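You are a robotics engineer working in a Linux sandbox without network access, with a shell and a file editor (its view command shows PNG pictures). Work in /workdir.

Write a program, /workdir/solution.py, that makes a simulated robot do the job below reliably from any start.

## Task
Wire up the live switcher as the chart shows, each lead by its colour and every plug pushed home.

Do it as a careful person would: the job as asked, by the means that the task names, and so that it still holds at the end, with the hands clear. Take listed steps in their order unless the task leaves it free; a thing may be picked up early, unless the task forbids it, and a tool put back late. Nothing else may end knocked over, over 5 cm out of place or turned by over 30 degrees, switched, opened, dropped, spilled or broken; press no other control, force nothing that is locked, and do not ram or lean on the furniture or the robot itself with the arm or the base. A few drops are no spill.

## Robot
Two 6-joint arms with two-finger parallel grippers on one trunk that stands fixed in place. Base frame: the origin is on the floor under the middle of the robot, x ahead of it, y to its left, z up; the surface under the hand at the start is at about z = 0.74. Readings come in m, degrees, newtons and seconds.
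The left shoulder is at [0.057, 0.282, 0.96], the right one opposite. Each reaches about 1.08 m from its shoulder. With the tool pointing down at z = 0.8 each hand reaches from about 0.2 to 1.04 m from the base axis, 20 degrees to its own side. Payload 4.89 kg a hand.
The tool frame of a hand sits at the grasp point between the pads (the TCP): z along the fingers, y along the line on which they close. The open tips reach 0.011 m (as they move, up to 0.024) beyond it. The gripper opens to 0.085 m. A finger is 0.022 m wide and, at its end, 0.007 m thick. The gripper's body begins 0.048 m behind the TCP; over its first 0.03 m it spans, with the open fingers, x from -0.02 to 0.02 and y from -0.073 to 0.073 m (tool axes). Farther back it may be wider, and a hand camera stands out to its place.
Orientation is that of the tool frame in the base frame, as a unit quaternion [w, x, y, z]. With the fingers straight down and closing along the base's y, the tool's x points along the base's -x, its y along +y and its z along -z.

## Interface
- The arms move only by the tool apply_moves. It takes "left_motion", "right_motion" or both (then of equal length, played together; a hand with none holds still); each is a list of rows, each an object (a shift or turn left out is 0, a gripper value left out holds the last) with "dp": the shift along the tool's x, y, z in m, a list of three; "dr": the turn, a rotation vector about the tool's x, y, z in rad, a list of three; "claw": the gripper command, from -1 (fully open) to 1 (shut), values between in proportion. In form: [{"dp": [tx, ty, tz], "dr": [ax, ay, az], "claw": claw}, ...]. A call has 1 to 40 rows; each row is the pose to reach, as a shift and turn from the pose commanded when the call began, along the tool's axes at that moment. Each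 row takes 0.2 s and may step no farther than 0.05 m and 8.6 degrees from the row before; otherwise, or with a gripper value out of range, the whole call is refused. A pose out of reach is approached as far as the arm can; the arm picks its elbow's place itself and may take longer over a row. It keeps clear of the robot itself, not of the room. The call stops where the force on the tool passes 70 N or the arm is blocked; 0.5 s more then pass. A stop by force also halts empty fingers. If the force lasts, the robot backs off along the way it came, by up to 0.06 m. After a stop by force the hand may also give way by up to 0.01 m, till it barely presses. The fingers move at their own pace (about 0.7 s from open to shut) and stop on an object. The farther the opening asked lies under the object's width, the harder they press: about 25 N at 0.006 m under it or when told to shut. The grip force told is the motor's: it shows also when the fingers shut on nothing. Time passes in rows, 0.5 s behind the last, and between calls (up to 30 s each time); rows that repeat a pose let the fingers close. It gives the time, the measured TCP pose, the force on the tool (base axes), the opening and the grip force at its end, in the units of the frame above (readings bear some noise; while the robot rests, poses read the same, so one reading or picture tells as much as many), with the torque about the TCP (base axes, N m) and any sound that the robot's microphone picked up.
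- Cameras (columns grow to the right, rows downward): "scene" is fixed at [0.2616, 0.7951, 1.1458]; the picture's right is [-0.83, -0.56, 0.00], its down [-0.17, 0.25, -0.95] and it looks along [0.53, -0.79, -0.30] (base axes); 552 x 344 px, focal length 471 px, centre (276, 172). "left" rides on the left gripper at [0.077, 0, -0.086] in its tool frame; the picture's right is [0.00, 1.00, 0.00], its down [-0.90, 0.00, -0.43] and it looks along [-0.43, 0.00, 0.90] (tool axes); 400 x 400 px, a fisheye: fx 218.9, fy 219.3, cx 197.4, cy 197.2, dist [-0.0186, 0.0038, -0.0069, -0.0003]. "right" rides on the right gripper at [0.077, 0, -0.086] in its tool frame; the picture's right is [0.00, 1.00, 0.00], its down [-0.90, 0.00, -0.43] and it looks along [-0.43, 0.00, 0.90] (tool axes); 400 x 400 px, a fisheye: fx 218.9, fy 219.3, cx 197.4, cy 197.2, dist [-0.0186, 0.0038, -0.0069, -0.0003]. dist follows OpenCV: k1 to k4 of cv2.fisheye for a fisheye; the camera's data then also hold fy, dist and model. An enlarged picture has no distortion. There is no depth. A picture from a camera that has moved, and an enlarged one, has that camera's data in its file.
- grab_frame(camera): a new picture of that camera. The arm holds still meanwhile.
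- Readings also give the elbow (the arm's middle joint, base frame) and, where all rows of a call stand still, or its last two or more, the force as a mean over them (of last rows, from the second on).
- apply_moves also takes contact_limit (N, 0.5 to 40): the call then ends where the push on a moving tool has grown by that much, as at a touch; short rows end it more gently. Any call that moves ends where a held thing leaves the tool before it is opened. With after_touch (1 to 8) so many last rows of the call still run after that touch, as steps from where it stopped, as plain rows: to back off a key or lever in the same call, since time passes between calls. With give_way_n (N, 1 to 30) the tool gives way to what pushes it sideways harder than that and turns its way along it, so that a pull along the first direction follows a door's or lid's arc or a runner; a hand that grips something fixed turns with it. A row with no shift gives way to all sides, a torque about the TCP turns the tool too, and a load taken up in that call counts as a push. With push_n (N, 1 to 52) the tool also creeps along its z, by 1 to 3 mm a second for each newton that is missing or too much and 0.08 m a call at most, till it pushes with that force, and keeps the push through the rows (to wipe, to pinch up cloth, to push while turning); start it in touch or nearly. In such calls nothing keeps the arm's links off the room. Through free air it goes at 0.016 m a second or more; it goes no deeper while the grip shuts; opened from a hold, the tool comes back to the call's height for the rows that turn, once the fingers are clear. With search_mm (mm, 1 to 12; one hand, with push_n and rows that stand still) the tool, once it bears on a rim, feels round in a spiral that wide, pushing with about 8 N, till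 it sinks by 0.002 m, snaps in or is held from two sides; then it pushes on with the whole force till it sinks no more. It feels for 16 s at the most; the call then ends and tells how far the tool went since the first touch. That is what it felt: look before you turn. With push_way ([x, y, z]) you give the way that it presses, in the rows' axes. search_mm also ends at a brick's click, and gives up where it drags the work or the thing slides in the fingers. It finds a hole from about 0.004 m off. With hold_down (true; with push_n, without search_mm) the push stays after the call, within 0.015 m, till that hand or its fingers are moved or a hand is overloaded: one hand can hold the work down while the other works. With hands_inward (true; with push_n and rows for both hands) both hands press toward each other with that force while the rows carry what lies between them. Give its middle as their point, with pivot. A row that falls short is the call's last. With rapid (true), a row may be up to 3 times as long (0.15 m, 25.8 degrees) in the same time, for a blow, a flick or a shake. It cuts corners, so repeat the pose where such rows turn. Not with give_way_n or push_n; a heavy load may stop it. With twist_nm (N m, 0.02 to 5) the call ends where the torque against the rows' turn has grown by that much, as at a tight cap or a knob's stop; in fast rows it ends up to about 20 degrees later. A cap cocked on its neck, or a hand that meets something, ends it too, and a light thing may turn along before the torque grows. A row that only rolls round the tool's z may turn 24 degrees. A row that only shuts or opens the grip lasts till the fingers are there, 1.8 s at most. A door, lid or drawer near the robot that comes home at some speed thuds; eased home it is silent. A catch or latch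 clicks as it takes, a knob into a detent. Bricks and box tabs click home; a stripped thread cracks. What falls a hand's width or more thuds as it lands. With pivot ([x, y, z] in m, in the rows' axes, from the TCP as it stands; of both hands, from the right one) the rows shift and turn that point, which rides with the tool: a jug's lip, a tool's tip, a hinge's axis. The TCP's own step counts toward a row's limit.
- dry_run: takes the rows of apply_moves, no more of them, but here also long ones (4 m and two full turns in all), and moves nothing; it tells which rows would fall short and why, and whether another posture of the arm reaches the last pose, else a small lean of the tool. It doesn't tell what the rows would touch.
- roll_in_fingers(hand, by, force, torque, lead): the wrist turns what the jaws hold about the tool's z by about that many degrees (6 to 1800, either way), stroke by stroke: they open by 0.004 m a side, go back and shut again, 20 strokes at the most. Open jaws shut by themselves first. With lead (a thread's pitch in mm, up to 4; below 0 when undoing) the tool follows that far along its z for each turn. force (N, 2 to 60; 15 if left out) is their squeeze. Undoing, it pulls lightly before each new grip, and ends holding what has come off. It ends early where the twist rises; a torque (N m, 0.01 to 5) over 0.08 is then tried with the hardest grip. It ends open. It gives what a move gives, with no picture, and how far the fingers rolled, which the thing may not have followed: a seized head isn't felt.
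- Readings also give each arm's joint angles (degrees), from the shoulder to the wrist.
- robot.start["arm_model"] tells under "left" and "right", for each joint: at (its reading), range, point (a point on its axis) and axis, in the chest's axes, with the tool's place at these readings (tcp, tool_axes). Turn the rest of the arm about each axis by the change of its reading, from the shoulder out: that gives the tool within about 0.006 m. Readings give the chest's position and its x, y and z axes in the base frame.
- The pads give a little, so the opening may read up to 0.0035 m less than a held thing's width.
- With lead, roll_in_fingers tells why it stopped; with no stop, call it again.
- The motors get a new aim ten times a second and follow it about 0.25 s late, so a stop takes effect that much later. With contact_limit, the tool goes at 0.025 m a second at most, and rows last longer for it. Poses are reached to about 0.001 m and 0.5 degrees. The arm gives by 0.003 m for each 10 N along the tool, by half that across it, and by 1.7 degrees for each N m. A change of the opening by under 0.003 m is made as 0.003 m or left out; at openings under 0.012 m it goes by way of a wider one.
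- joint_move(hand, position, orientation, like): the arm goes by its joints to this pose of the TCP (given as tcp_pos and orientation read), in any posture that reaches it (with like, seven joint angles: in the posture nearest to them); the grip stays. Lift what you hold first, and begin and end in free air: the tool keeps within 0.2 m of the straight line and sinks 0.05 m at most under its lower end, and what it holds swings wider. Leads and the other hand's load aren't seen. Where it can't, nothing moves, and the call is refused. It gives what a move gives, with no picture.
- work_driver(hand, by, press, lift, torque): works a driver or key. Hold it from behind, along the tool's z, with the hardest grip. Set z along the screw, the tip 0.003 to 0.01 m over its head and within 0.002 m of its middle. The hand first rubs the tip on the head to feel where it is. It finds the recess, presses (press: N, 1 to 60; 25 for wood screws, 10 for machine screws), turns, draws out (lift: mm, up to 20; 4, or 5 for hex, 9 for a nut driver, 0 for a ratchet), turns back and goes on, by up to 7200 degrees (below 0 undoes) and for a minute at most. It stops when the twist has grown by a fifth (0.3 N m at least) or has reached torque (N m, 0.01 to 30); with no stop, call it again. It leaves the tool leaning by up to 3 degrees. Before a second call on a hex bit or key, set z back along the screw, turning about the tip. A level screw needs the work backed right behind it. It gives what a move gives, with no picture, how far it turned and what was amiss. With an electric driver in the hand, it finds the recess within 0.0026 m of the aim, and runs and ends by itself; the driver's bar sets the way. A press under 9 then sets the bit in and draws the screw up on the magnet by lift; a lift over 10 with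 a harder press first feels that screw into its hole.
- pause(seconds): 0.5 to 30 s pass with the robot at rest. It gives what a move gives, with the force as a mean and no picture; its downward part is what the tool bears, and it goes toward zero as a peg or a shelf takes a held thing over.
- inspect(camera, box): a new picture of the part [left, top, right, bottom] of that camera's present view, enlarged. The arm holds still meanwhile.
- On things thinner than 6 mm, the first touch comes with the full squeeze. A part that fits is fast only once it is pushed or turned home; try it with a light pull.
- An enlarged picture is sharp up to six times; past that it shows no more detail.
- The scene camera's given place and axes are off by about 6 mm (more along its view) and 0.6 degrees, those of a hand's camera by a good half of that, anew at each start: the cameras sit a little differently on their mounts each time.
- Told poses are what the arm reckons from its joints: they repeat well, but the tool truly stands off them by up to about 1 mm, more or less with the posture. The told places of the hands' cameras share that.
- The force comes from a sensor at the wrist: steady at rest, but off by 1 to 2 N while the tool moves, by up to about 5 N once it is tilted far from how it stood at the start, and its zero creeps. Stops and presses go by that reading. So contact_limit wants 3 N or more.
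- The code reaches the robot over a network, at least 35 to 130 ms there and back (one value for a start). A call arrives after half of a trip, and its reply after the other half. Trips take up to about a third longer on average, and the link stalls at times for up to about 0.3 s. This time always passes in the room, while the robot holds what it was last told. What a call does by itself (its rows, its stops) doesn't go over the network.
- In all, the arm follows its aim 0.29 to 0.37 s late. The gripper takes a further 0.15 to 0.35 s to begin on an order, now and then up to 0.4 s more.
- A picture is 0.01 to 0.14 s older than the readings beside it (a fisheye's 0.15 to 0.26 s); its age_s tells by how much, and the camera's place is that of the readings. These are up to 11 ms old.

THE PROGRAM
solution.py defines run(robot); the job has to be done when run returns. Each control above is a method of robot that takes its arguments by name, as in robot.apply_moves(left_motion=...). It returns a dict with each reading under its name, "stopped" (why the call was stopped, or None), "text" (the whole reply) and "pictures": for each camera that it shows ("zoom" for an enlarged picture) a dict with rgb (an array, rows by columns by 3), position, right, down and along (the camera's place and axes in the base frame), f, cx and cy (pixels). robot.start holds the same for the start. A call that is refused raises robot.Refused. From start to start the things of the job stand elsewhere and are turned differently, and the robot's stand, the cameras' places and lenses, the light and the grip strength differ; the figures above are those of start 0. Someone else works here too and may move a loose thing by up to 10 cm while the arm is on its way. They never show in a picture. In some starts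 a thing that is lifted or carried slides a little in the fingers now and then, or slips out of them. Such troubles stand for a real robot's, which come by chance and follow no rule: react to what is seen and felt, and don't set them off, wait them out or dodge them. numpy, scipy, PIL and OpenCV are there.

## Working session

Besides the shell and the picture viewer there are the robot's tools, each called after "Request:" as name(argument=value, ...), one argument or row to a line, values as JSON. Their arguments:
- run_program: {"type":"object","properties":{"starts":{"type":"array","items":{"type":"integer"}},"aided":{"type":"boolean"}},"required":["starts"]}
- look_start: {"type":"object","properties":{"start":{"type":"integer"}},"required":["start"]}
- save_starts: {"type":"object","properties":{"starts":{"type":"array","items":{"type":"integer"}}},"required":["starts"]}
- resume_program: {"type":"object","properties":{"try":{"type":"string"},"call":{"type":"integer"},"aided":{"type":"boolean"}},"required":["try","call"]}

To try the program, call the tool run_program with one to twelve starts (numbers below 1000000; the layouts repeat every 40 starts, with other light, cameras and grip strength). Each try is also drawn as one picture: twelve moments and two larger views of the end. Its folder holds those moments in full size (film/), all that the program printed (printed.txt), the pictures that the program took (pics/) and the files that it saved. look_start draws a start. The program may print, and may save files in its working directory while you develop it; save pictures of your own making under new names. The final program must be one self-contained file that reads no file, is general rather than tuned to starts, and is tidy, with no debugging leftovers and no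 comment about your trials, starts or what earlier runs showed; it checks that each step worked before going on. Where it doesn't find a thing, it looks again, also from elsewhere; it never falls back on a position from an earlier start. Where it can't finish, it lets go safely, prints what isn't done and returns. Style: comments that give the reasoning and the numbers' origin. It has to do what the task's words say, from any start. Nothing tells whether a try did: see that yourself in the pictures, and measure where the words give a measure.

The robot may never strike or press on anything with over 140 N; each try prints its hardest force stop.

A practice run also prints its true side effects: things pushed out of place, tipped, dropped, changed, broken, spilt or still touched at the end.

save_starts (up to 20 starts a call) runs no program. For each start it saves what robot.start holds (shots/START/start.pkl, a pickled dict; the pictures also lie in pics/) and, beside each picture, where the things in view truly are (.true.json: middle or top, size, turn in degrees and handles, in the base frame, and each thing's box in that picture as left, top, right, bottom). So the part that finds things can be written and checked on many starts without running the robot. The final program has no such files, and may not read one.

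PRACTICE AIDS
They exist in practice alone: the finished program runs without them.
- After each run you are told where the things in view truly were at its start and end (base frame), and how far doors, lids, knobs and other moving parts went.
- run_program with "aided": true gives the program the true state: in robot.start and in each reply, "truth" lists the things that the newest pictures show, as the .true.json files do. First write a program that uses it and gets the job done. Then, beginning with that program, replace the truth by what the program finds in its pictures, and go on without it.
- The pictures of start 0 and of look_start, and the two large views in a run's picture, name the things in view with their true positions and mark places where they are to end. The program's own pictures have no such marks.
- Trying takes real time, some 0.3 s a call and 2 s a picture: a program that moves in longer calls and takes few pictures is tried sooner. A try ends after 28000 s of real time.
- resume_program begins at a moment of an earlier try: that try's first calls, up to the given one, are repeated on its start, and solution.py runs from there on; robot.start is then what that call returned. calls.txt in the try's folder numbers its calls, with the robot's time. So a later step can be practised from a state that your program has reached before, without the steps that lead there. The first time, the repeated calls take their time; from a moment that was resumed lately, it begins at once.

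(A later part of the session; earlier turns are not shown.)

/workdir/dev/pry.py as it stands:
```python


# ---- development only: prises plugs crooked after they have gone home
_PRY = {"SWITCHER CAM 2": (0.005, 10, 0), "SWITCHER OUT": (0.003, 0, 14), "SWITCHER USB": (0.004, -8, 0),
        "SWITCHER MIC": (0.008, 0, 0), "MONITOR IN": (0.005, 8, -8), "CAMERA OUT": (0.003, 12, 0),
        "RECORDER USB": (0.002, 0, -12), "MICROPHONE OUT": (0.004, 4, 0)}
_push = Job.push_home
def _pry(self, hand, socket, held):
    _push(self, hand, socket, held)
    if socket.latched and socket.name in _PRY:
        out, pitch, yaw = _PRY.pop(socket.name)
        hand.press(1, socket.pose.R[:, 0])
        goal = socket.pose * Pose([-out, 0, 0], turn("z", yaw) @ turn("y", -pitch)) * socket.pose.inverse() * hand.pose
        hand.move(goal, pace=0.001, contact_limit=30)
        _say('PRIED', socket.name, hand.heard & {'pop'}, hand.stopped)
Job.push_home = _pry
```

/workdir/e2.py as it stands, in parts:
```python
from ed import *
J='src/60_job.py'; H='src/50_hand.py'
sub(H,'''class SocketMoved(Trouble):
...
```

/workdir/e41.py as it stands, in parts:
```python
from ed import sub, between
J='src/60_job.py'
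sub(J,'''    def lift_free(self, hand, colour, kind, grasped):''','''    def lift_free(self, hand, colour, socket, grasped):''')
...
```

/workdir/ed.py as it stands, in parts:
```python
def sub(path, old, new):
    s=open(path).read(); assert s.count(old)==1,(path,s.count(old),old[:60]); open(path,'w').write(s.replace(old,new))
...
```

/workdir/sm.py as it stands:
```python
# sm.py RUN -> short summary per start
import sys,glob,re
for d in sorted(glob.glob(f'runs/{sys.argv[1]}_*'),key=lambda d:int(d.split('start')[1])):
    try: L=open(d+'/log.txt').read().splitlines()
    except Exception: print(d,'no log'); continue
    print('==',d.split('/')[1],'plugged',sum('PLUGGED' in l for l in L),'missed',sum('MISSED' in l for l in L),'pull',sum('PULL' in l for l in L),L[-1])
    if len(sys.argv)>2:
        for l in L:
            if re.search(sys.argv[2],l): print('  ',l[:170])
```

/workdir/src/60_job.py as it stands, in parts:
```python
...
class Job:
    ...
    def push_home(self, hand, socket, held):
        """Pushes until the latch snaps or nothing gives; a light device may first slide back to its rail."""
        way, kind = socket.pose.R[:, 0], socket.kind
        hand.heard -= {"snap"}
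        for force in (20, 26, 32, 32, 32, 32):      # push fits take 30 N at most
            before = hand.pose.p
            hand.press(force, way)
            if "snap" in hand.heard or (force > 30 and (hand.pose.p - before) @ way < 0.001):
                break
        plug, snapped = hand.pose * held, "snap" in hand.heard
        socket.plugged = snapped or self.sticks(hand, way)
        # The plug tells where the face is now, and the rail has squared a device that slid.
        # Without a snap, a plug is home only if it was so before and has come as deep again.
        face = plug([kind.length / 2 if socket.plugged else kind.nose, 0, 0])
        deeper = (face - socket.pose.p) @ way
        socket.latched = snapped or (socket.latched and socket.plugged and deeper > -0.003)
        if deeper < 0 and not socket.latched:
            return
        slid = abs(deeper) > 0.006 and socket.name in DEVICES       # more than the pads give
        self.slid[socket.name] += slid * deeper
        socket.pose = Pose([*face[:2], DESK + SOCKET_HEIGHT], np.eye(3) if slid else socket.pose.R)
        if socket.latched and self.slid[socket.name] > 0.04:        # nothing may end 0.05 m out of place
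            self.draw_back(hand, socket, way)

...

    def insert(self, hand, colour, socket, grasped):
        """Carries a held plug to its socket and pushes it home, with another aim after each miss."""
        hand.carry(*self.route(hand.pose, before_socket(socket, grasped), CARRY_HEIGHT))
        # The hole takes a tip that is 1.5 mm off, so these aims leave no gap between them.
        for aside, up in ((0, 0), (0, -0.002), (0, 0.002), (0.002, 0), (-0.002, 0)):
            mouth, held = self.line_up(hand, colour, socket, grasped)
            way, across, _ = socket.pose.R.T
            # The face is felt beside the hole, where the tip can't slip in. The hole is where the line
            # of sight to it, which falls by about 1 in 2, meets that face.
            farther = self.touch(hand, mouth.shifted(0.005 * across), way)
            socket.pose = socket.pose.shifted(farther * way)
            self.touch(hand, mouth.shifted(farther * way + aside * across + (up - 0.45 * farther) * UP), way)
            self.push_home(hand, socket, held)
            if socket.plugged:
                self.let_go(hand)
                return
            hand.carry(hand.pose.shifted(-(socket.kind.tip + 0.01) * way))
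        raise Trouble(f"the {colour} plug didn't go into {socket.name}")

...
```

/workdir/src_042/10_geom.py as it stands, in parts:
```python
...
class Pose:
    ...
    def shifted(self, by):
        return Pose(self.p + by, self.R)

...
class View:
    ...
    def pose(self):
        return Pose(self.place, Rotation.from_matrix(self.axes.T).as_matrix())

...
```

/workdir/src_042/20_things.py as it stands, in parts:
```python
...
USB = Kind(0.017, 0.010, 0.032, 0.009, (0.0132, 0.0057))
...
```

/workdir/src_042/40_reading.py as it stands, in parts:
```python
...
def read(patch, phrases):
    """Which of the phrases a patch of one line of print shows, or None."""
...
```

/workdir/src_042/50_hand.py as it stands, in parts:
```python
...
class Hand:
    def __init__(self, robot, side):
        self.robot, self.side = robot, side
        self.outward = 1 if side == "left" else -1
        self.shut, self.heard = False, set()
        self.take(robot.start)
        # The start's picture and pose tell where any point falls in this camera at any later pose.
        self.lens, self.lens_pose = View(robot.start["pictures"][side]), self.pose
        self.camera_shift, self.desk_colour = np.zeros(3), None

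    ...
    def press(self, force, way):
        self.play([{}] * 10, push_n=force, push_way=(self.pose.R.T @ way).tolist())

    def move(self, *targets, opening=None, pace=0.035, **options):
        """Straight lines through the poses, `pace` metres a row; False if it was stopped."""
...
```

Request:
run_program(
  starts=[20039,39,79,26,66,14],
  aided=true,
)

```text
start 20039: the program ran to its end; ended at 644 s after 347 calls; force stops 0; side effects: none; picture: runs/044_start20039/film.png
truly, at the start (base frame, m): yellow lead middle [0.671, 0.304, 0.743]; yellow plug middle [0.737, 0.506, 0.746], turned -85.0 degrees; yellow plug middle [0.792, 0.124, 0.746], turned -80.0 degrees; green lead middle [0.658, 0.299, 0.747]; green plug middle [0.748, 0.384, 0.747], turned -104.0 degrees; green plug middle [0.725, 0.2, 0.747], turned -87.0 degrees; blue lead middle [0.601, -0.118, 0.742]; blue plug middle [0.737, 0.052, 0.746], turned -102.0 degrees; blue plug middle [0.656, -0.33, 0.746], turned -102.0 degrees; orange lead middle [0.68, -0.182, 0.743]; orange plug middle [0.733, -0.07, 0.745], turned -83.0 degrees; orange plug middle [0.758, -0.279, 0.745], turned -83.0 degrees; desk microphone middle [0.906, 0.279, 0.872], turned -84.0 degrees; remote camera middle [0.92, 0.415, 0.817], turned -90.0 degrees
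truly, at the end (base frame, m): yellow lead middle [0.724, 0.237, 0.757]; yellow plug middle [0.835, 0.415, 0.78], turned -90.0 degrees; yellow plug middle [0.834, 0.058, 0.78], turned -90.0 degrees; green lead middle [0.746, 0.222, 0.768]; green plug middle [0.842, 0.272, 0.78], turned -85.0 degrees; green plug middle [0.845, 0.185, 0.78], turned -90.0 degrees; blue lead middle [0.707, -0.124, 0.758]; blue plug middle [0.834, 0.017, 0.78], turned -90.0 degrees; blue plug middle [0.834, -0.27, 0.78], turned -90.0 degrees; orange lead middle [0.728, -0.06, 0.767]; orange plug middle [0.834, -0.025, 0.78], turned -91.0 degrees; orange plug middle [0.786, -0.12, 0.779], turned -87.0 degrees; recorder middle [0.873, -0.12, 0.775], turned -91.0 degrees; desk microphone middle [0.917, 0.279, 0.872], turned -84.0 degrees; remote camera middle [0.921, 0.415, 0.817], turned -90.0 degrees; monitor middle [0.92, -0.27, 0.842], turned -90.0 degrees
done: every plug is home

start 39: the program ran to its end; ended at 593 s after 324 calls; force stops 0; side effects: none; picture: runs/044_start39/film.png
truly, at the start (base frame, m): yellow lead middle [0.671, 0.304, 0.743]; yellow plug middle [0.737, 0.506, 0.746], turned -85.0 degrees; yellow plug middle [0.792, 0.124, 0.746], turned -80.0 degrees; green lead middle [0.658, 0.299, 0.747]; green plug middle [0.748, 0.384, 0.747], turned -104.0 degrees; green plug middle [0.725, 0.2, 0.747], turned -87.0 degrees; blue lead middle [0.601, -0.118, 0.742]; blue plug middle [0.737, 0.052, 0.746], turned -102.0 degrees; blue plug middle [0.656, -0.33, 0.746], turned -102.0 degrees; orange lead middle [0.68, -0.182, 0.743]; orange plug middle [0.733, -0.07, 0.745], turned -83.0 degrees; orange plug middle [0.758, -0.279,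 0.745], turned -83.0 degrees; recorder middle [0.867, -0.119, 0.775], turned -92.0 degrees; monitor middle [0.919, -0.27, 0.842], turned -90.0 degrees; desk microphone middle [0.906, 0.279, 0.872], turned -84.0 degrees; remote camera middle [0.92, 0.415, 0.817], turned -90.0 degrees
truly, at the end (base frame, m): yellow lead middle [0.724, 0.237, 0.757]; yellow plug middle [0.835, 0.415, 0.78], turned -90.0 degrees; yellow plug middle [0.834, 0.058, 0.78], turned -90.0 degrees; green lead middle [0.745, 0.222, 0.772]; green plug middle [0.842, 0.273, 0.78], turned -85.0 degrees; green plug middle [0.845, 0.184, 0.78], turned -90.0 degrees; blue lead middle [0.707, -0.125, 0.758]; blue plug middle [0.834, 0.016, 0.78], turned -90.0 degrees; blue plug middle [0.834, -0.27, 0.78], turned -90.0 degrees; orange lead middle [0.726, -0.056, 0.77]; orange plug middle [0.834, -0.025, 0.78], turned -91.0 degrees; orange plug middle [0.785, -0.117, 0.78], turned -90.0 degrees; recorder middle [0.872, -0.119, 0.775], turned -92.0 degrees; desk microphone middle [0.917, 0.28, 0.872], turned -85.0 degrees; remote camera middle [0.921, 0.415, 0.817], turned -90.0 degrees; monitor middle [0.92, -0.27, 0.842], turned -90.0 degrees
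done: every plug is home

start 79: the program ran to its end; ended at 821 s after 459 calls; force stops 0; side effects: none; picture: runs/044_start79/film.png
truly, at the start (base frame, m): yellow lead middle [0.671, 0.304, 0.743]; yellow plug middle [0.737, 0.506, 0.746], turned -85.0 degrees; yellow plug middle [0.792, 0.124, 0.746], turned -80.0 degrees; green lead middle [0.658, 0.299, 0.747]; green plug middle [0.748, 0.384, 0.747], turned -104.0 degrees; green plug middle [0.725, 0.2, 0.747], turned -87.0 degrees; blue lead middle [0.601, -0.118, 0.742]; blue plug middle [0.737, 0.052, 0.746], turned -102.0 degrees; blue plug middle [0.656, -0.33, 0.746], turned -102.0 degrees; orange lead middle [0.68, -0.182, 0.743]; orange plug middle [0.733, -0.07, 0.745], turned -83.0 degrees; orange plug middle [0.758, -0.279, 0.745], turned -83.0 degrees; recorder middle [0.867, -0.119, 0.775], turned -92.0 degrees; monitor middle [0.919, -0.27, 0.842], turned -90.0 degrees; switcher middle [0.92, 0.08, 0.78], turned -90.0 degrees
truly, at the end (base frame, m): yellow lead middle [0.724, 0.237, 0.757]; yellow plug middle [0.835, 0.414, 0.78], turned -90.0 degrees; yellow plug middle [0.834, 0.058, 0.78], turned -90.0 degrees; green lead middle [0.746, 0.222, 0.768]; green plug middle [0.842, 0.273, 0.78], turned -85.0 degrees; green plug middle [0.845, 0.184, 0.78], turned -90.0 degrees; blue lead middle [0.707, -0.125, 0.758]; blue plug middle [0.834, 0.016, 0.78], turned -90.0 degrees; blue plug middle [0.834, -0.27, 0.78], turned -90.0 degrees; orange lead middle [0.749, -0.07, 0.768]; orange plug middle [0.834, -0.025, 0.78], turned -91.0 degrees; orange plug middle [0.834, -0.123, 0.78], turned -89.0 degrees; desk microphone middle [0.917, 0.279, 0.872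], turned -85.0 degrees; remote camera middle [0.921, 0.415, 0.817], turned -90.0 degrees; recorder middle [0.92, -0.123, 0.775], turned -90.0 degrees; monitor middle [0.92, -0.27, 0.842], turned -90.0 degrees
done: every plug is home

start 26: the program ran to its end; ended at 564 s after 333 calls; force stops 0; side effects: none; picture: runs/044_start26/film.png
truly, at the start (base frame, m): yellow lead middle [0.663, 0.228, 0.743]; yellow plug middle [0.72, 0.439, 0.746], turned -78.0 degrees; yellow plug middle [0.799, 0.057, 0.746], turned -78.0 degrees; green lead middle [0.69, 0.237, 0.743]; green plug middle [0.78, 0.331, 0.747], turned -98.0 degrees; green plug middle [0.752, 0.123, 0.747], turned -98.0 degrees; blue lead middle [0.651, -0.269, 0.743]; blue plug middle [0.742, -0.071, 0.746], turned -88.0 degrees; blue plug middle [0.754, -0.461, 0.746], turned -88.0 degrees; orange lead middle [0.725, -0.246, 0.743]; orange plug middle [0.786, -0.139, 0.745], turned -87.0 degrees; orange plug middle [0.796, -0.348, 0.745], turned -87.0 degrees; monitor middle [0.919, -0.37, 0.842], turned -90.0 degrees; recorder middle [0.882, -0.221, 0.775], turned -87.0 degrees; remote camera middle [0.918, 0.31, 0.817], turned -90.0 degrees
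truly, at the end (base frame, m): yellow lead middle [0.721, 0.134, 0.757]; yellow plug middle [0.833, 0.31, 0.78], turned -90.0 degrees; yellow plug middle [0.834, -0.042, 0.78], turned -90.0 degrees; green lead middle [0.748, 0.131, 0.769]; green plug middle [0.845, 0.18, 0.78], turned -90.0 degrees; green plug middle [0.845, 0.084, 0.78], turned -90.0 degrees; blue lead middle [0.707, -0.225, 0.758]; blue plug middle [0.834, -0.083, 0.78], turned -90.0 degrees; blue plug middle [0.834, -0.37, 0.78], turned -90.0 degrees; orange lead middle [0.733, -0.168, 0.769]; orange plug middle [0.834, -0.125, 0.78], turned -91.0 degrees; orange plug middle [0.799, -0.226, 0.78], turned -86.0 degrees; recorder middle [0.885, -0.221, 0.775], turned -87.0 degrees; remote camera middle [0.919, 0.31, 0.817], turned -90.0 degrees; desk microphone middle [0.921, 0.18, 0.872], turned -90.0 degrees; monitor middle [0.92, -0.37, 0.842], turned -90.0 degrees
done: every plug is home

start 66: the program ran to its end; ended at 581 s after 313 calls; force stops 0; side effects: none; picture: runs/044_start66/film.png
truly, at the start (base frame, m): yellow lead middle [0.663, 0.228, 0.743]; yellow plug middle [0.72, 0.439, 0.746], turned -78.0 degrees; yellow plug middle [0.799, 0.057, 0.746], turned -78.0 degrees; green lead middle [0.69, 0.237, 0.743]; green plug middle [0.78, 0.331, 0.747], turned -98.0 degrees; green plug middle [0.752, 0.123, 0.747], turned -98.0 degrees; blue lead middle [0.651, -0.269, 0.743]; blue plug middle [0.742, -0.071, 0.746], turned -88.0 degrees; blue plug middle [0.754, -0.461, 0.746], turned -88.0 degrees; orange lead middle [0.725, -0.246, 0.743]; orange plug middle [0.786, -0.139, 0.745], turned -87.0 degrees; orange plug middle [0.796, -0.348,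 0.745], turned -87.0 degrees; recorder middle [0.882, -0.221, 0.775], turned -87.0 degrees; monitor middle [0.919, -0.37, 0.842], turned -90.0 degrees; switcher middle [0.919, -0.02, 0.78], turned -90.0 degrees
truly, at the end (base frame, m): yellow lead middle [0.721, 0.134, 0.757]; yellow plug middle [0.834, 0.309, 0.78], turned -90.0 degrees; yellow plug middle [0.834, -0.042, 0.78], turned -90.0 degrees; green lead middle [0.747, 0.131, 0.772]; green plug middle [0.845, 0.18, 0.78], turned -90.0 degrees; green plug middle [0.845, 0.084, 0.78], turned -90.0 degrees; blue lead middle [0.707, -0.224, 0.758]; blue plug middle [0.834, -0.083, 0.78], turned -90.0 degrees; blue plug middle [0.833, -0.37, 0.78], turned -90.0 degrees; orange lead middle [0.733, -0.167, 0.769]; orange plug middle [0.834, -0.125, 0.78], turned -91.0 degrees; orange plug middle [0.8, -0.226, 0.78], turned -87.0 degrees; recorder middle [0.885, -0.221, 0.775], turned -87.0 degrees; desk microphone middle [0.921, 0.18, 0.872], turned -90.0 degrees; remote camera middle [0.92, 0.31, 0.817], turned -90.0 degrees; monitor middle [0.919, -0.37, 0.842], turned -90.0 degrees
done: every plug is home

start 14: the program ran to its end; ended at 570 s after 325 calls; force stops 0; side effects: none; picture: runs/044_start14/film.png
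truly, at the start (base frame, m): yellow lead middle [0.718, 0.156, 0.743]; yellow plug middle [0.849, 0.33, 0.746], turned -100.0 degrees; yellow plug middle [0.78, -0.054, 0.746], turned -100.0 degrees; green lead middle [0.743, 0.099, 0.743]; green plug middle [0.798, 0.217, 0.747], turned -79.0 degrees; green plug middle [0.837, 0.01, 0.747], turned -79.0 degrees; blue lead middle [0.696, -0.308, 0.743]; blue plug middle [0.779, -0.106, 0.746], turned -86.0 degrees; blue plug middle [0.808, -0.495, 0.746], turned -86.0 degrees; orange lead middle [0.75, -0.287, 0.743]; orange plug middle [0.808, -0.178, 0.745], turned -86.0 degrees; orange plug middle [0.823, -0.388, 0.745], turned -86.0 degrees; monitor middle [0.956, -0.431, 0.842], turned -91.0 degrees; recorder middle [0.967, -0.273, 0.775], turned -89.0 degrees
truly, at the end (base frame, m): yellow lead middle [0.773, 0.087, 0.757]; yellow plug middle [0.884, 0.264, 0.78], turned -90.0 degrees; yellow plug middle [0.884, -0.091, 0.78], turned -90.0 degrees; green lead middle [0.781, 0.063, 0.77]; green plug middle [0.859, 0.122, 0.78], turned -86.0 degrees; green plug middle [0.895, 0.034, 0.78], turned -90.0 degrees; blue lead middle [0.752, -0.276, 0.758]; blue plug middle [0.884, -0.133, 0.78], turned -90.0 degrees; blue plug middle [0.872, -0.429, 0.78], turned -91.0 degrees; orange lead middle [0.798, -0.222, 0.768]; orange plug middle [0.884, -0.175, 0.78], turned -91.0 degrees; orange plug middle [0.884, -0.274, 0.78], turned -90.0 degrees; desk microphone middle [0.934, 0.127, 0.872], turned -86.0 degrees; monitor middle [0.958, -0.431, 0.842], turned -91.0 degrees; remote camera middle [0.97, 0.264, 0.817], turned -90.0 degrees; recorder middle [0.97, -0.273, 0.775], turned -90.0 degrees
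done: every plug is home
```

```bash
cd /workdir && python3 sm.py 044 'SET ASIDE|PULL|TROUBLE|MISSED|STUCK|COVERED|RESEAT|DRAWN|pop|left t'; grep -n -A26 'CHOOSE orange RECORDER' runs/044_start79/log.txt | cut -c1-200 | head -120
```

```text
== 044_start14 plugged 8 missed 0 pull 0 [325 t=570] cpu 36
== 044_start26 plugged 8 missed 0 pull 0 [333 t=564] cpu 37
== 044_start39 plugged 8 missed 0 pull 0 [324 t=593] cpu 38
== 044_start66 plugged 8 missed 0 pull 0 [313 t=581] cpu 36
== 044_start79 plugged 11 missed 0 pull 0 [459 t=821] cpu 42
   [225 t=360] DRAWN BACK RECORDER USB (0.8024 -0.1174 0.7805) None
   [335 t=562] RESEAT RECORDER USB (0.7866 -0.1198 0.7797) y4.2 p0.7 r-0.1 TRUE [0.785, -0.119, 0.78] y4 tilt89
   [346 t=594]   call {'contact_limit': 15} [0.7735, -0.1179, 0.8002] [-0.8, -0.7, -1.5] None ['heard: pop']
   [347 t=597] DRAWN BACK RECORDER USB (0.8096 -0.1195 0.7797) None
   [356 t=616] RESEAT SWITCHER MIC (0.8358 0.1842 0.7796) y0.4 p-1.3 r-0.0 TRUE [0.845, 0.184, 0.78] y0 tilt90
== 044_start20039 plugged 9 missed 0 pull 0 [347 t=644] cpu 37
   [216 t=364] DRAWN BACK RECORDER USB (0.8031 -0.1185 0.7803) None
   [324 t=582] RESEAT SWITCHER MIC (0.8358 0.1856 0.7804) y0.7 p-1.7 r-0.0 TRUE [0.845, 0.184, 0.78] y0 tilt90
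52:[199 t=296] CHOOSE orange RECORDER USB (0.7454 -0.2428 0.7442) y-24.3 p1.1 r-0.8
53-[206 t=313]   pinched right 1.1 above, gap 0.0172 (0.7383 -0.2391 0.7664) y156.3 p15.2 r-179.9
54-[211 t=325]   held 0.92 mid (0.7433 -0.1150 0.7805) y-2.9 p0.6 r0.3 chg [-0.6  0.1  0.2] 0deg TRUE [0.743, -0.115, 0.78] y-3 tilt90
55-[211 t=325]   socket 1.00 (0.7979 -0.1172 0.7800) y-2.5 chg [-1.   0.2  0. ]
56-[213 t=327]   held 0.89 mid (0.7506 -0.1148 0.7802) y-2.4 p-0.4 r0.0 chg [-0.7  0.1  0.2] 0deg TRUE [0.75, -0.114, 0.78] y-2 tilt91
57-[213 t=327]   socket 1.00 (0.7978 -0.1171 0.7800) y-2.5 chg [-0.1  0.1  0. ]
58-[216 t=333]   touch [0.1 0.2 0.1]
59-[219 t=339]   touch [ 3.1 -0.2 -0.8]
60-[220 t=342]   call {'push_n': 20} [0.7821, -0.1169, 0.8016] [-8.6, -0.6, -1.7] None []
61-[221 t=344]   call {'push_n': 26} [0.8065, -0.1176, 0.8017] [-8.3, -0.3, -1.3] None []
62-[222 t=347]   call {'push_n': 32} [0.8284, -0.1195, 0.8019] [-30.0, -6.5, 1.4] None ['heard: snap']
63-[223 t=350]   call {'push_n': 1} [0.8278, -0.1198, 0.8014] [-1.5, -4.0, -3.8] None []
64-[225 t=360] DRAWN BACK RECORDER USB (0.8024 -0.1174 0.7805) None
65-[225 t=360]   PLUGGED RECORDER USB (0.8024 -0.1174 0.7805) [15.  -0.4 -0.4] 0.9deg
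66-[237 t=373] survey y 0.735 0.494 31; g 0.741 0.398 22; b 0.656 -0.331 -11
67-[237 t=373] CHOOSE green MICROPHONE OUT (0.7405 0.3981 0.7465) y21.5 p-0.7 r-0.0
68-[244 t=388]   pinched left 1.6 above, gap 0.014 (0.7344 0.3959 0.7669) y-158.3 p15.2 r-179.8
69-[250 t=401]   held 1.00 mid (0.7696 0.2651 0.7803) y4.7 p0.3 r0.0 chg [-0.4  0.2  0.4] 0deg TRUE [0.769, 0.265, 0.781] y5 tilt88
70-[250 t=401]   socket 1.00 (0.8348 0.2712 0.7800) y5.0 chg [-1.   0.6 -0. ]
71-[253 t=403]   held 1.00 mid (0.7763 0.2657 0.7798) y5.2 p0.3 r0.0 chg [-0.5  0.2  0.5] 0deg TRUE [0.776, 0.266, 0.78] y6 tilt88
72-[253 t=403]   socket 1.00 (0.8355 0.2712 0.7800) y5.0 chg [ 0.7 -0.  -0. ]
73-[256 t=409]   touch [ 1.4 -0.2 -0.1]
74-[259 t=416]   touch [3.9 0.2 0.4]
75-[260 t=418]   call {'push_n': 20} [0.808, 0.2689, 0.8006] [-12.2, -0.8, 1.9] None []
76-[261 t=421]   call {'push_n': 26} [0.8269, 0.271, 0.7999] [-13.6, -1.5, 1.2] None ['heard: snap']
77-[261 t=421]   PLUGGED MICROPHONE OUT (0.8491 0.2730 0.7800) [43.   0.7 -0.7] 0.7deg
78-[272 t=434] survey y 0.735 0.494 31; b 0.656 -0.331 -11
--
137:[407 t=712] CHOOSE orange RECORDER USB (0.7823 -0.2096 0.7444) y-4.7 p0.7 r-1.5
138-[414 t=727]   pinched right 1.3 above, gap 0.0168 (0.7751 -0.2085 0.7666) y175.8 p15.0 r-179.7
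139-[419 t=739]   held 0.98 mid (0.7532 -0.1198 0.7811) y-0.1 p-0.1 r0.4 chg [-0.6  0.1  0.3] 0deg TRUE [0.753, -0.119, 0.781] y0 tilt90
140-[419 t=739]   socket 1.00 (0.8144 -0.1202 0.7797) y-0.0 chg [ 4.8 -0.7  0. ]
141-[422 t=741]   held 0.94 mid (0.7671 -0.1201 0.7791) y-0.1 p-0.2 r-0.3 chg [-0.5  0.1  0.1] 0deg TRUE [0.766, -0.119, 0.779] y0 tilt90
142-[422 t=741]   socket 1.00 (0.8142 -0.1203 0.7797) y-0.0 chg [-0.2 -0.1  0. ]
143-[425 t=747]   touch [ 0.   0.3 -0.2]
144-[428 t=752]   touch [ 2.3  0.1 -0.9]
145-[429 t=755]   call {'push_n': 20} [0.7984, -0.1203, 0.8017] [-7.8, -1.7, -0.5] None []
146-[430 t=758]   call {'push_n': 26} [0.8218, -0.1197, 0.8018] [-8.6, -0.7, -1.3] None []
147-[431 t=760]   call {'push_n': 32} [0.8296, -0.122, 0.8022] [-31.7, -9.3, 3.3] None ['heard: snap']
148-[431 t=760]   PLUGGED RECORDER USB (0.8515 -0.1222 0.7800) [48.4 -1.6  0. ] 1.7deg
149-[437 t=777]   check yellow 0.95 [-0.4 -0.3 -0.9] plug -0.1 face -0.5
150-[440 t=781]   check yellow 0.98 [ 0.2 -0.2 -1.2] plug -0.3 face -0.5
151-[442 t=786]   check orange 0.97 [ 0.5 -0.9 -0.1] plug 0.6 face -0.5
152-[444 t=789]   check orange 0.94 [ 0.1  0.5 -0. ] plug -1.4 face 0.0
153-[447 t=796]   check green 0.94 [-0.5 -0.2 -0.7] plug 0.2 face -0.5
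154-[450 t=799]   check green 0.97 [ 0.  -1.8 -0.4] plug 4.9 face 5.0
155-[453 t=804]   check blue 0.98 [ 0.7 -0.3 -0.1] plug -0.1 face 0.0
156-[457 t=812]   check blue 0.96 [-0.2 -0.1 -0.6] plug -0.4 face -0.5
157-[459 t=821] cpu 42
```

```bash
cd /workdir && awk -F'[][ ]' '$2>=325 && $2<=408' runs/044_start79/log.txt | cut -c1-200; for s in 39 26 66; do grep -A16 'CHOOSE orange RECORDER' runs/044_start$s/log.txt | grep -E 'call|PLUGGED|DRAWN' | cut -c1-160; done; grep -h -E "check orange" runs/044*/log.txt runs/040*/log.txt | cut -c1-100
```

```text
[330 t=551]   check yellow 0.98 [-0.5 -0.3 -1. ] plug -0.1 face -0.5
[333 t=557]   check yellow 0.98 [ 0.1 -0.6 -1.1] plug -0.5 face -0.5
[335 t=562]   check orange 0.96 [ 0.2 -2.4 -0.8] plug 4.2 face -2.0
[335 t=562] RESEAT RECORDER USB (0.7866 -0.1198 0.7797) y4.2 p0.7 r-0.1 TRUE [0.785, -0.119, 0.78] y4 tilt89
[339 t=572]   call {'push_n': 20} [0.7905, -0.1181, 0.8009] [-10.3, -0.2, 1.7] None []
[340 t=575]   call {'push_n': 26} [0.8105, -0.1186, 0.801] [-8.2, -0.9, 1.9] None []
[341 t=578]   call {'push_n': 32} [0.8277, -0.1199, 0.8014] [-29.4, -4.6, 5.6] None []
[342 t=581]   call {'push_n': 32} [0.8279, -0.1201, 0.8014] [-33.0, -4.9, 5.9] None []
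[343 t=583]   call {'push_n': 1} [0.8273, -0.1203, 0.8008] [0.1, -4.2, -0.6] None []
[344 t=585]   call {'contact_limit': 5} [0.8272, -0.1204, 0.8007] [-1.1, -2.2, -0.5] stopped in row 4 (right hand): the force on the tool changed by as much as was asked; the commanded pose now l []
[345 t=587]   call {'push_n': 1} [0.8274, -0.1203, 0.8009] [-0.2, -3.5, -1.2] None []
[346 t=594]   call {'contact_limit': 15} [0.7735, -0.1179, 0.8002] [-0.8, -0.7, -1.5] None ['heard: pop']
[347 t=597] DRAWN BACK RECORDER USB (0.8096 -0.1195 0.7797) None
[347 t=597]   PLUGGED RECORDER USB (0.8096 -0.1195 0.7797) [-2.680e+01 -5.333e+02 -4.000e-01] 1.7deg
[353 t=607]   check orange 0.97 [0.1 0.3 0.1] plug -1.1 face 0.0
[356 t=616]   check green 0.93 [-2.3 -0.1 -0.4] plug 0.4 face -0.5
[356 t=616] RESEAT SWITCHER MIC (0.8358 0.1842 0.7796) y0.4 p-1.3 r-0.0 TRUE [0.845, 0.184, 0.78] y0 tilt90
[360 t=627]   call {'push_n': 20} [0.8279, 0.1843, 0.7986] [-19.8, 1.1, 3.9] None []
[361 t=629]   call {'push_n': 26} [0.828, 0.1842, 0.7986] [-27.2, 3.0, 5.4] None []
[362 t=632]   call {'push_n': 32} [0.8282, 0.1841, 0.7986] [-31.3, 3.6, 5.6] None []
[363 t=635]   call {'push_n': 1} [0.8278, 0.1843, 0.7979] [-4.2, 0.3, 1.5] None []
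[364 t=636]   call {'contact_limit': 5} [0.8277, 0.1843, 0.7978] [1.6, -0.3, 0.8] stopped in row 4 (left hand): the force on the tool changed by as much as was asked; the commanded pose now li []
[364 t=636]   PLUGGED SWITCHER MIC (0.8527 0.1843 0.7800) [  12.9 -230.    -3.2] 0.5deg
[369 t=646]   check green 0.96 [-0.  -1.6 -0.6] plug 5.2 face 5.0
[372 t=650]   check blue 0.96 [ 0.4 -0.1  0. ] plug 0.0 face 0.0
[376 t=659]   check blue 0.98 [-0.2 -0.3 -0.6] plug -0.4 face -0.5
[379 t=663]   check yellow 0.97 [-0.1 -0.1 -1. ] plug -0.1 face -0.5
[382 t=668]   check yellow 0.98 [-0.1 -0.5 -1.3] plug -0.3 face -0.5
[385 t=672]   check orange 0.00 [0. 0. 0.] plug 0.0 face -2.0
[387 t=675]   check orange 0.00 [0. 0. 0.] plug 0.0 face -2.0
[387 t=675]   socket 0.96 (0.8136 -0.1200 0.7797) y-0.0 chg [ 4.  -0.5  0. ]
[389 t=678]   check orange 0.94 [-0.1  0.3  0. ] plug -0.9 face 0.0
[393 t=687]   check green 0.93 [-0.7  0.1 -0.5] plug 0.1 face -0.5
[396 t=690]   check green 0.99 [ 0.1 -1.6 -0.6] plug 5.0 face 5.0
[398 t=694]   check blue 0.98 [ 0.6 -0.1  0.1] plug -0.0 face 0.0
[401 t=703]   check blue 0.96 [-0.1 -0.1 -0.7] plug -0.4 face -0.5
[407 t=712] survey o 0.782 -0.210 -5
[407 t=712] CHOOSE orange RECORDER USB (0.7823 -0.2096 0.7444) y-4.7 p0.7 r-1.5
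[207 t=349]   call {'push_n': 20} [0.779, -0.1154, 0.8021] [-9.6, 0.1, -0.2] None ['heard: snap']
[207 t=349]   PLUGGED RECORDER USB (0.8031 -0.1165 0.7800) [14.4  0.7 -0.4] 0.6deg
[211 t=332]   call {'push_n': 20} [0.7942, -0.2256, 0.8022] [-10.3, -0.5, -0.8] None ['heard: snap']
[211 t=332]   PLUGGED RECORDER USB (0.8168 -0.2244 0.7800) [14.5 -0.1 -0. ] 0.6deg
[200 t=343]   call {'push_n': 20} [0.7934, -0.2257, 0.8019] [-11.6, 0.2, 0.4] None ['heard: snap']
[200 t=343]   PLUGGED RECORDER USB (0.8165 -0.2245 0.7800) [14.4  0.2 -0.1] 0.3deg
[310 t=534]   check orange 0.97 [ 0.2  0.4 -0.3] plug 0.6 face 0.5
[312 t=538]   check orange 0.97 [-0.1  0.3 -0.3] plug -0.6 face 0.0
[318 t=569]   check orange 0.97 [ 0.5 -0.9 -1.2] plug 2.9 face -1.5
[321 t=573]   check orange 0.99 [ 1.   0.6 -0.5] plug -1.0 face -0.5
[318 t=528]   check orange 0.97 [0.3 0.3 0.1] plug 4.4 face 3.0
[320 t=532]   check orange 0.96 [1.2 0.8 0.2] plug -0.7 face 0.0
[309 t=553]   check orange 0.97 [-0.2 -1.  -0.4] plug 0.5 face -2.0
[311 t=557]   check orange 0.93 [-0.2  0.5 -0.2] plug -0.8 face 0.0
[296 t=542]   check orange 0.98 [ 0.6  0.3 -0.1] plug 3.3 face 3.0
[298 t=545]   check orange 0.98 [ 0.5  0.9 -0.2] plug -0.8 face -0.5
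[335 t=562]   check orange 0.96 [ 0.2 -2.4 -0.8] plug 4.2 face -2.0
[353 t=607]   check orange 0.97 [0.1 0.3 0.1] plug -1.1 face 0.0
[385 t=672]   check orange 0.00 [0. 0. 0.] plug 0.0 face -2.0
[387 t=675]   check orange 0.00 [0. 0. 0.] plug 0.0 face -2.0
[389 t=678]   check orange 0.94 [-0.1  0.3  0. ] plug -0.9 face 0.0
[442 t=786]   check orange 0.97 [ 0.5 -0.9 -0.1] plug 0.6 face -0.5
[444 t=789]   check orange 0.94 [ 0.1  0.5 -0. ] plug -1.4 face 0.0
[356 t=593]   check orange 0.99 [-1.5 -0.3  0.2] plug -0.0 face -0.5
[358 t=596]   check orange 0.98 [-0.9  0.3  0.1] plug -1.1 face 0.0
[353 t=586]   check orange 0.93 [ 0.7 -0.2 -0.5] plug -1.1 face -1.5
[355 t=589]   check orange 0.95 [-0.3  1.1  0.4] plug -0.8 face 0.0
[339 t=587]   check orange 0.93 [-0.5  0.4 -0.2] plug 0.5 face 0.0
[341 t=590]   check orange 0.97 [-0.4  1.  -0.1] plug -0.4 face 0.5
[320 t=508]   check orange 0.98 [ 0.1 -0.3 -0.4] plug 0.1 face 0.0
[322 t=511]   check orange 0.94 [-0.4  0.4 -0.4] plug -0.4 face 0.5
[320 t=535]   check orange 0.94 [-1.3 -0.3 -1. ] plug -0.2 face -2.0
[322 t=538]   check orange 0.99 [-1.2  0.2 -1.1] plug -0.7 face 0.0
[319 t=549]   check orange 0.97 [-1.3 -0.2 -0.7] plug 1.0 face 0.5
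[321 t=553]   check orange 0.93 [-0.8  0.6 -0.3] plug -0.8 face 0.5
[331 t=565]   check orange 0.89 [0.2 0.2 0.1] plug 0.2 face 0.0
[333 t=568]   check orange 0.96 [-1.1 -0.2  0.3] plug -0.8 face 0.0
[322 t=526]   check orange 0.97 [ 1.3 -0.2 -0.3] plug 0.5 face 0.0
[324 t=529]   check orange 0.98 [0.4 0.5 0.2] plug -0.7 face 0.0
[322 t=558]   check orange 0.98 [0.1 0.3 0.1] plug 0.3 face 0.0
[325 t=562]   check orange 0.97 [-0.2  0.5  0.5] plug -0.5 face 0.0
[334 t=600]   check orange 0.97 [ 1.1 -0.7 -0.2] plug 2.8 face -1.0
[336 t=603]   check orange 0.96 [ 0.8  1.3 -0. ] plug -0.6 face 0.0
[333 t=569]   check orange 0.96 [ 0.3  0.5 -0.3] plug 0.8 face 0.0
[336 t=572]   check orange 0.94 [ 0.5  0.7 -0.3] plug -0.5 face 0.0
[302 t=516]   check orange 0.97 [-0.2 -0.1  0.1] plug 1.5 face 1.5
[304 t=519]   check orange 0.94 [-0.7 -0.   0.1] plug -0.7 face 0.0
```

```bash
cd /workdir && python3 - <<'E'
from ed import sub, between
s=open('src/60_job.py').read()
a=s.index('        if socket.latched and self.slid[socket.name] > 0.04:')
b=s.index('    def insert(')
s=s[:a]+'''        if socket.latched and self.slid[socket.name] > 0.045:       # nothing may end 0.05 m out of place
            self.draw_back(hand, socket, way, self.slid[socket.name] - 0.038)

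    def draw_back(self, hand, socket, way, by):
        """Draws a device back by its plug; only a short way, as the latch holds little more than that takes."""
        hand.press(1, way)
        before, pops = hand.pose, hand.heard["pop"]
        for back in (by + 0.01, by):        # it ends with a push, which takes up the latch's play again
            hand.move(before.shifted(-back * way), pace=0.002, contact_limit=15)
        socket.pose = socket.pose.shifted(hand.pose.p - before.p)
        self.slid[socket.name] -= (before.p - hand.pose.p) @ way
        socket.plugged = socket.latched = hand.heard["pop"] == pops

'''+s[b:]
open('src/60_job.py','w').write(s)
sub('src/60_job.py','hand.heard -= {"snap"}','del hand.heard["snap"]')
sub('src/50_hand.py','self.shut, self.heard = False, set()','self.shut, self.heard = False, Counter()')
sub('dev/pry.py',"hand.heard & {'pop'}","hand.heard['pop']")
E
cat > dev/reseat_all.py <<'E'


# ---- development only: the first check of a light device always reseats its plug
_RE = {"RECORDER USB", "MICROPHONE OUT"}
_check0 = Job.check
def _check(self, colour, socket):
    if socket.name in _RE and socket.latched:
        _RE.discard(socket.name)
        socket.pose = socket.pose.shifted([0.003, 0, 0]); self.slid[socket.name] += 0.003
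    _check0(self, colour, socket)
Job.check = _check
E
python3 build.py dev/log.py dev/reseat_all.py; grep -n heard src/*.py
```

```text
src/50_hand.py:16:        self.shut, self.heard = False, Counter()
src/50_hand.py:26:        for sounds in re.findall(r"heard:(.*)", reply.get("text", "")):
src/50_hand.py:27:            self.heard.update(re.findall(r"\w+", sounds))
src/60_job.py:20:    latched: bool = False   # and was heard to snap home
src/60_job.py:484:        del hand.heard["snap"]
src/60_job.py:488:            if "snap" in hand.heard or (force > 30 and (hand.pose.p - before) @ way < 0.001):
src/60_job.py:490:        plug, snapped = hand.pose * held, "snap" in hand.heard
src/60_job.py:508:        before, pops = hand.pose, hand.heard["pop"]
src/60_job.py:513:        socket.plugged = socket.latched = hand.heard["pop"] == pops
src/60_job.py:560:        return any("pop" in hand.heard for hand in self.hands)
src/60_job.py:620:                    hand.heard.clear()
```

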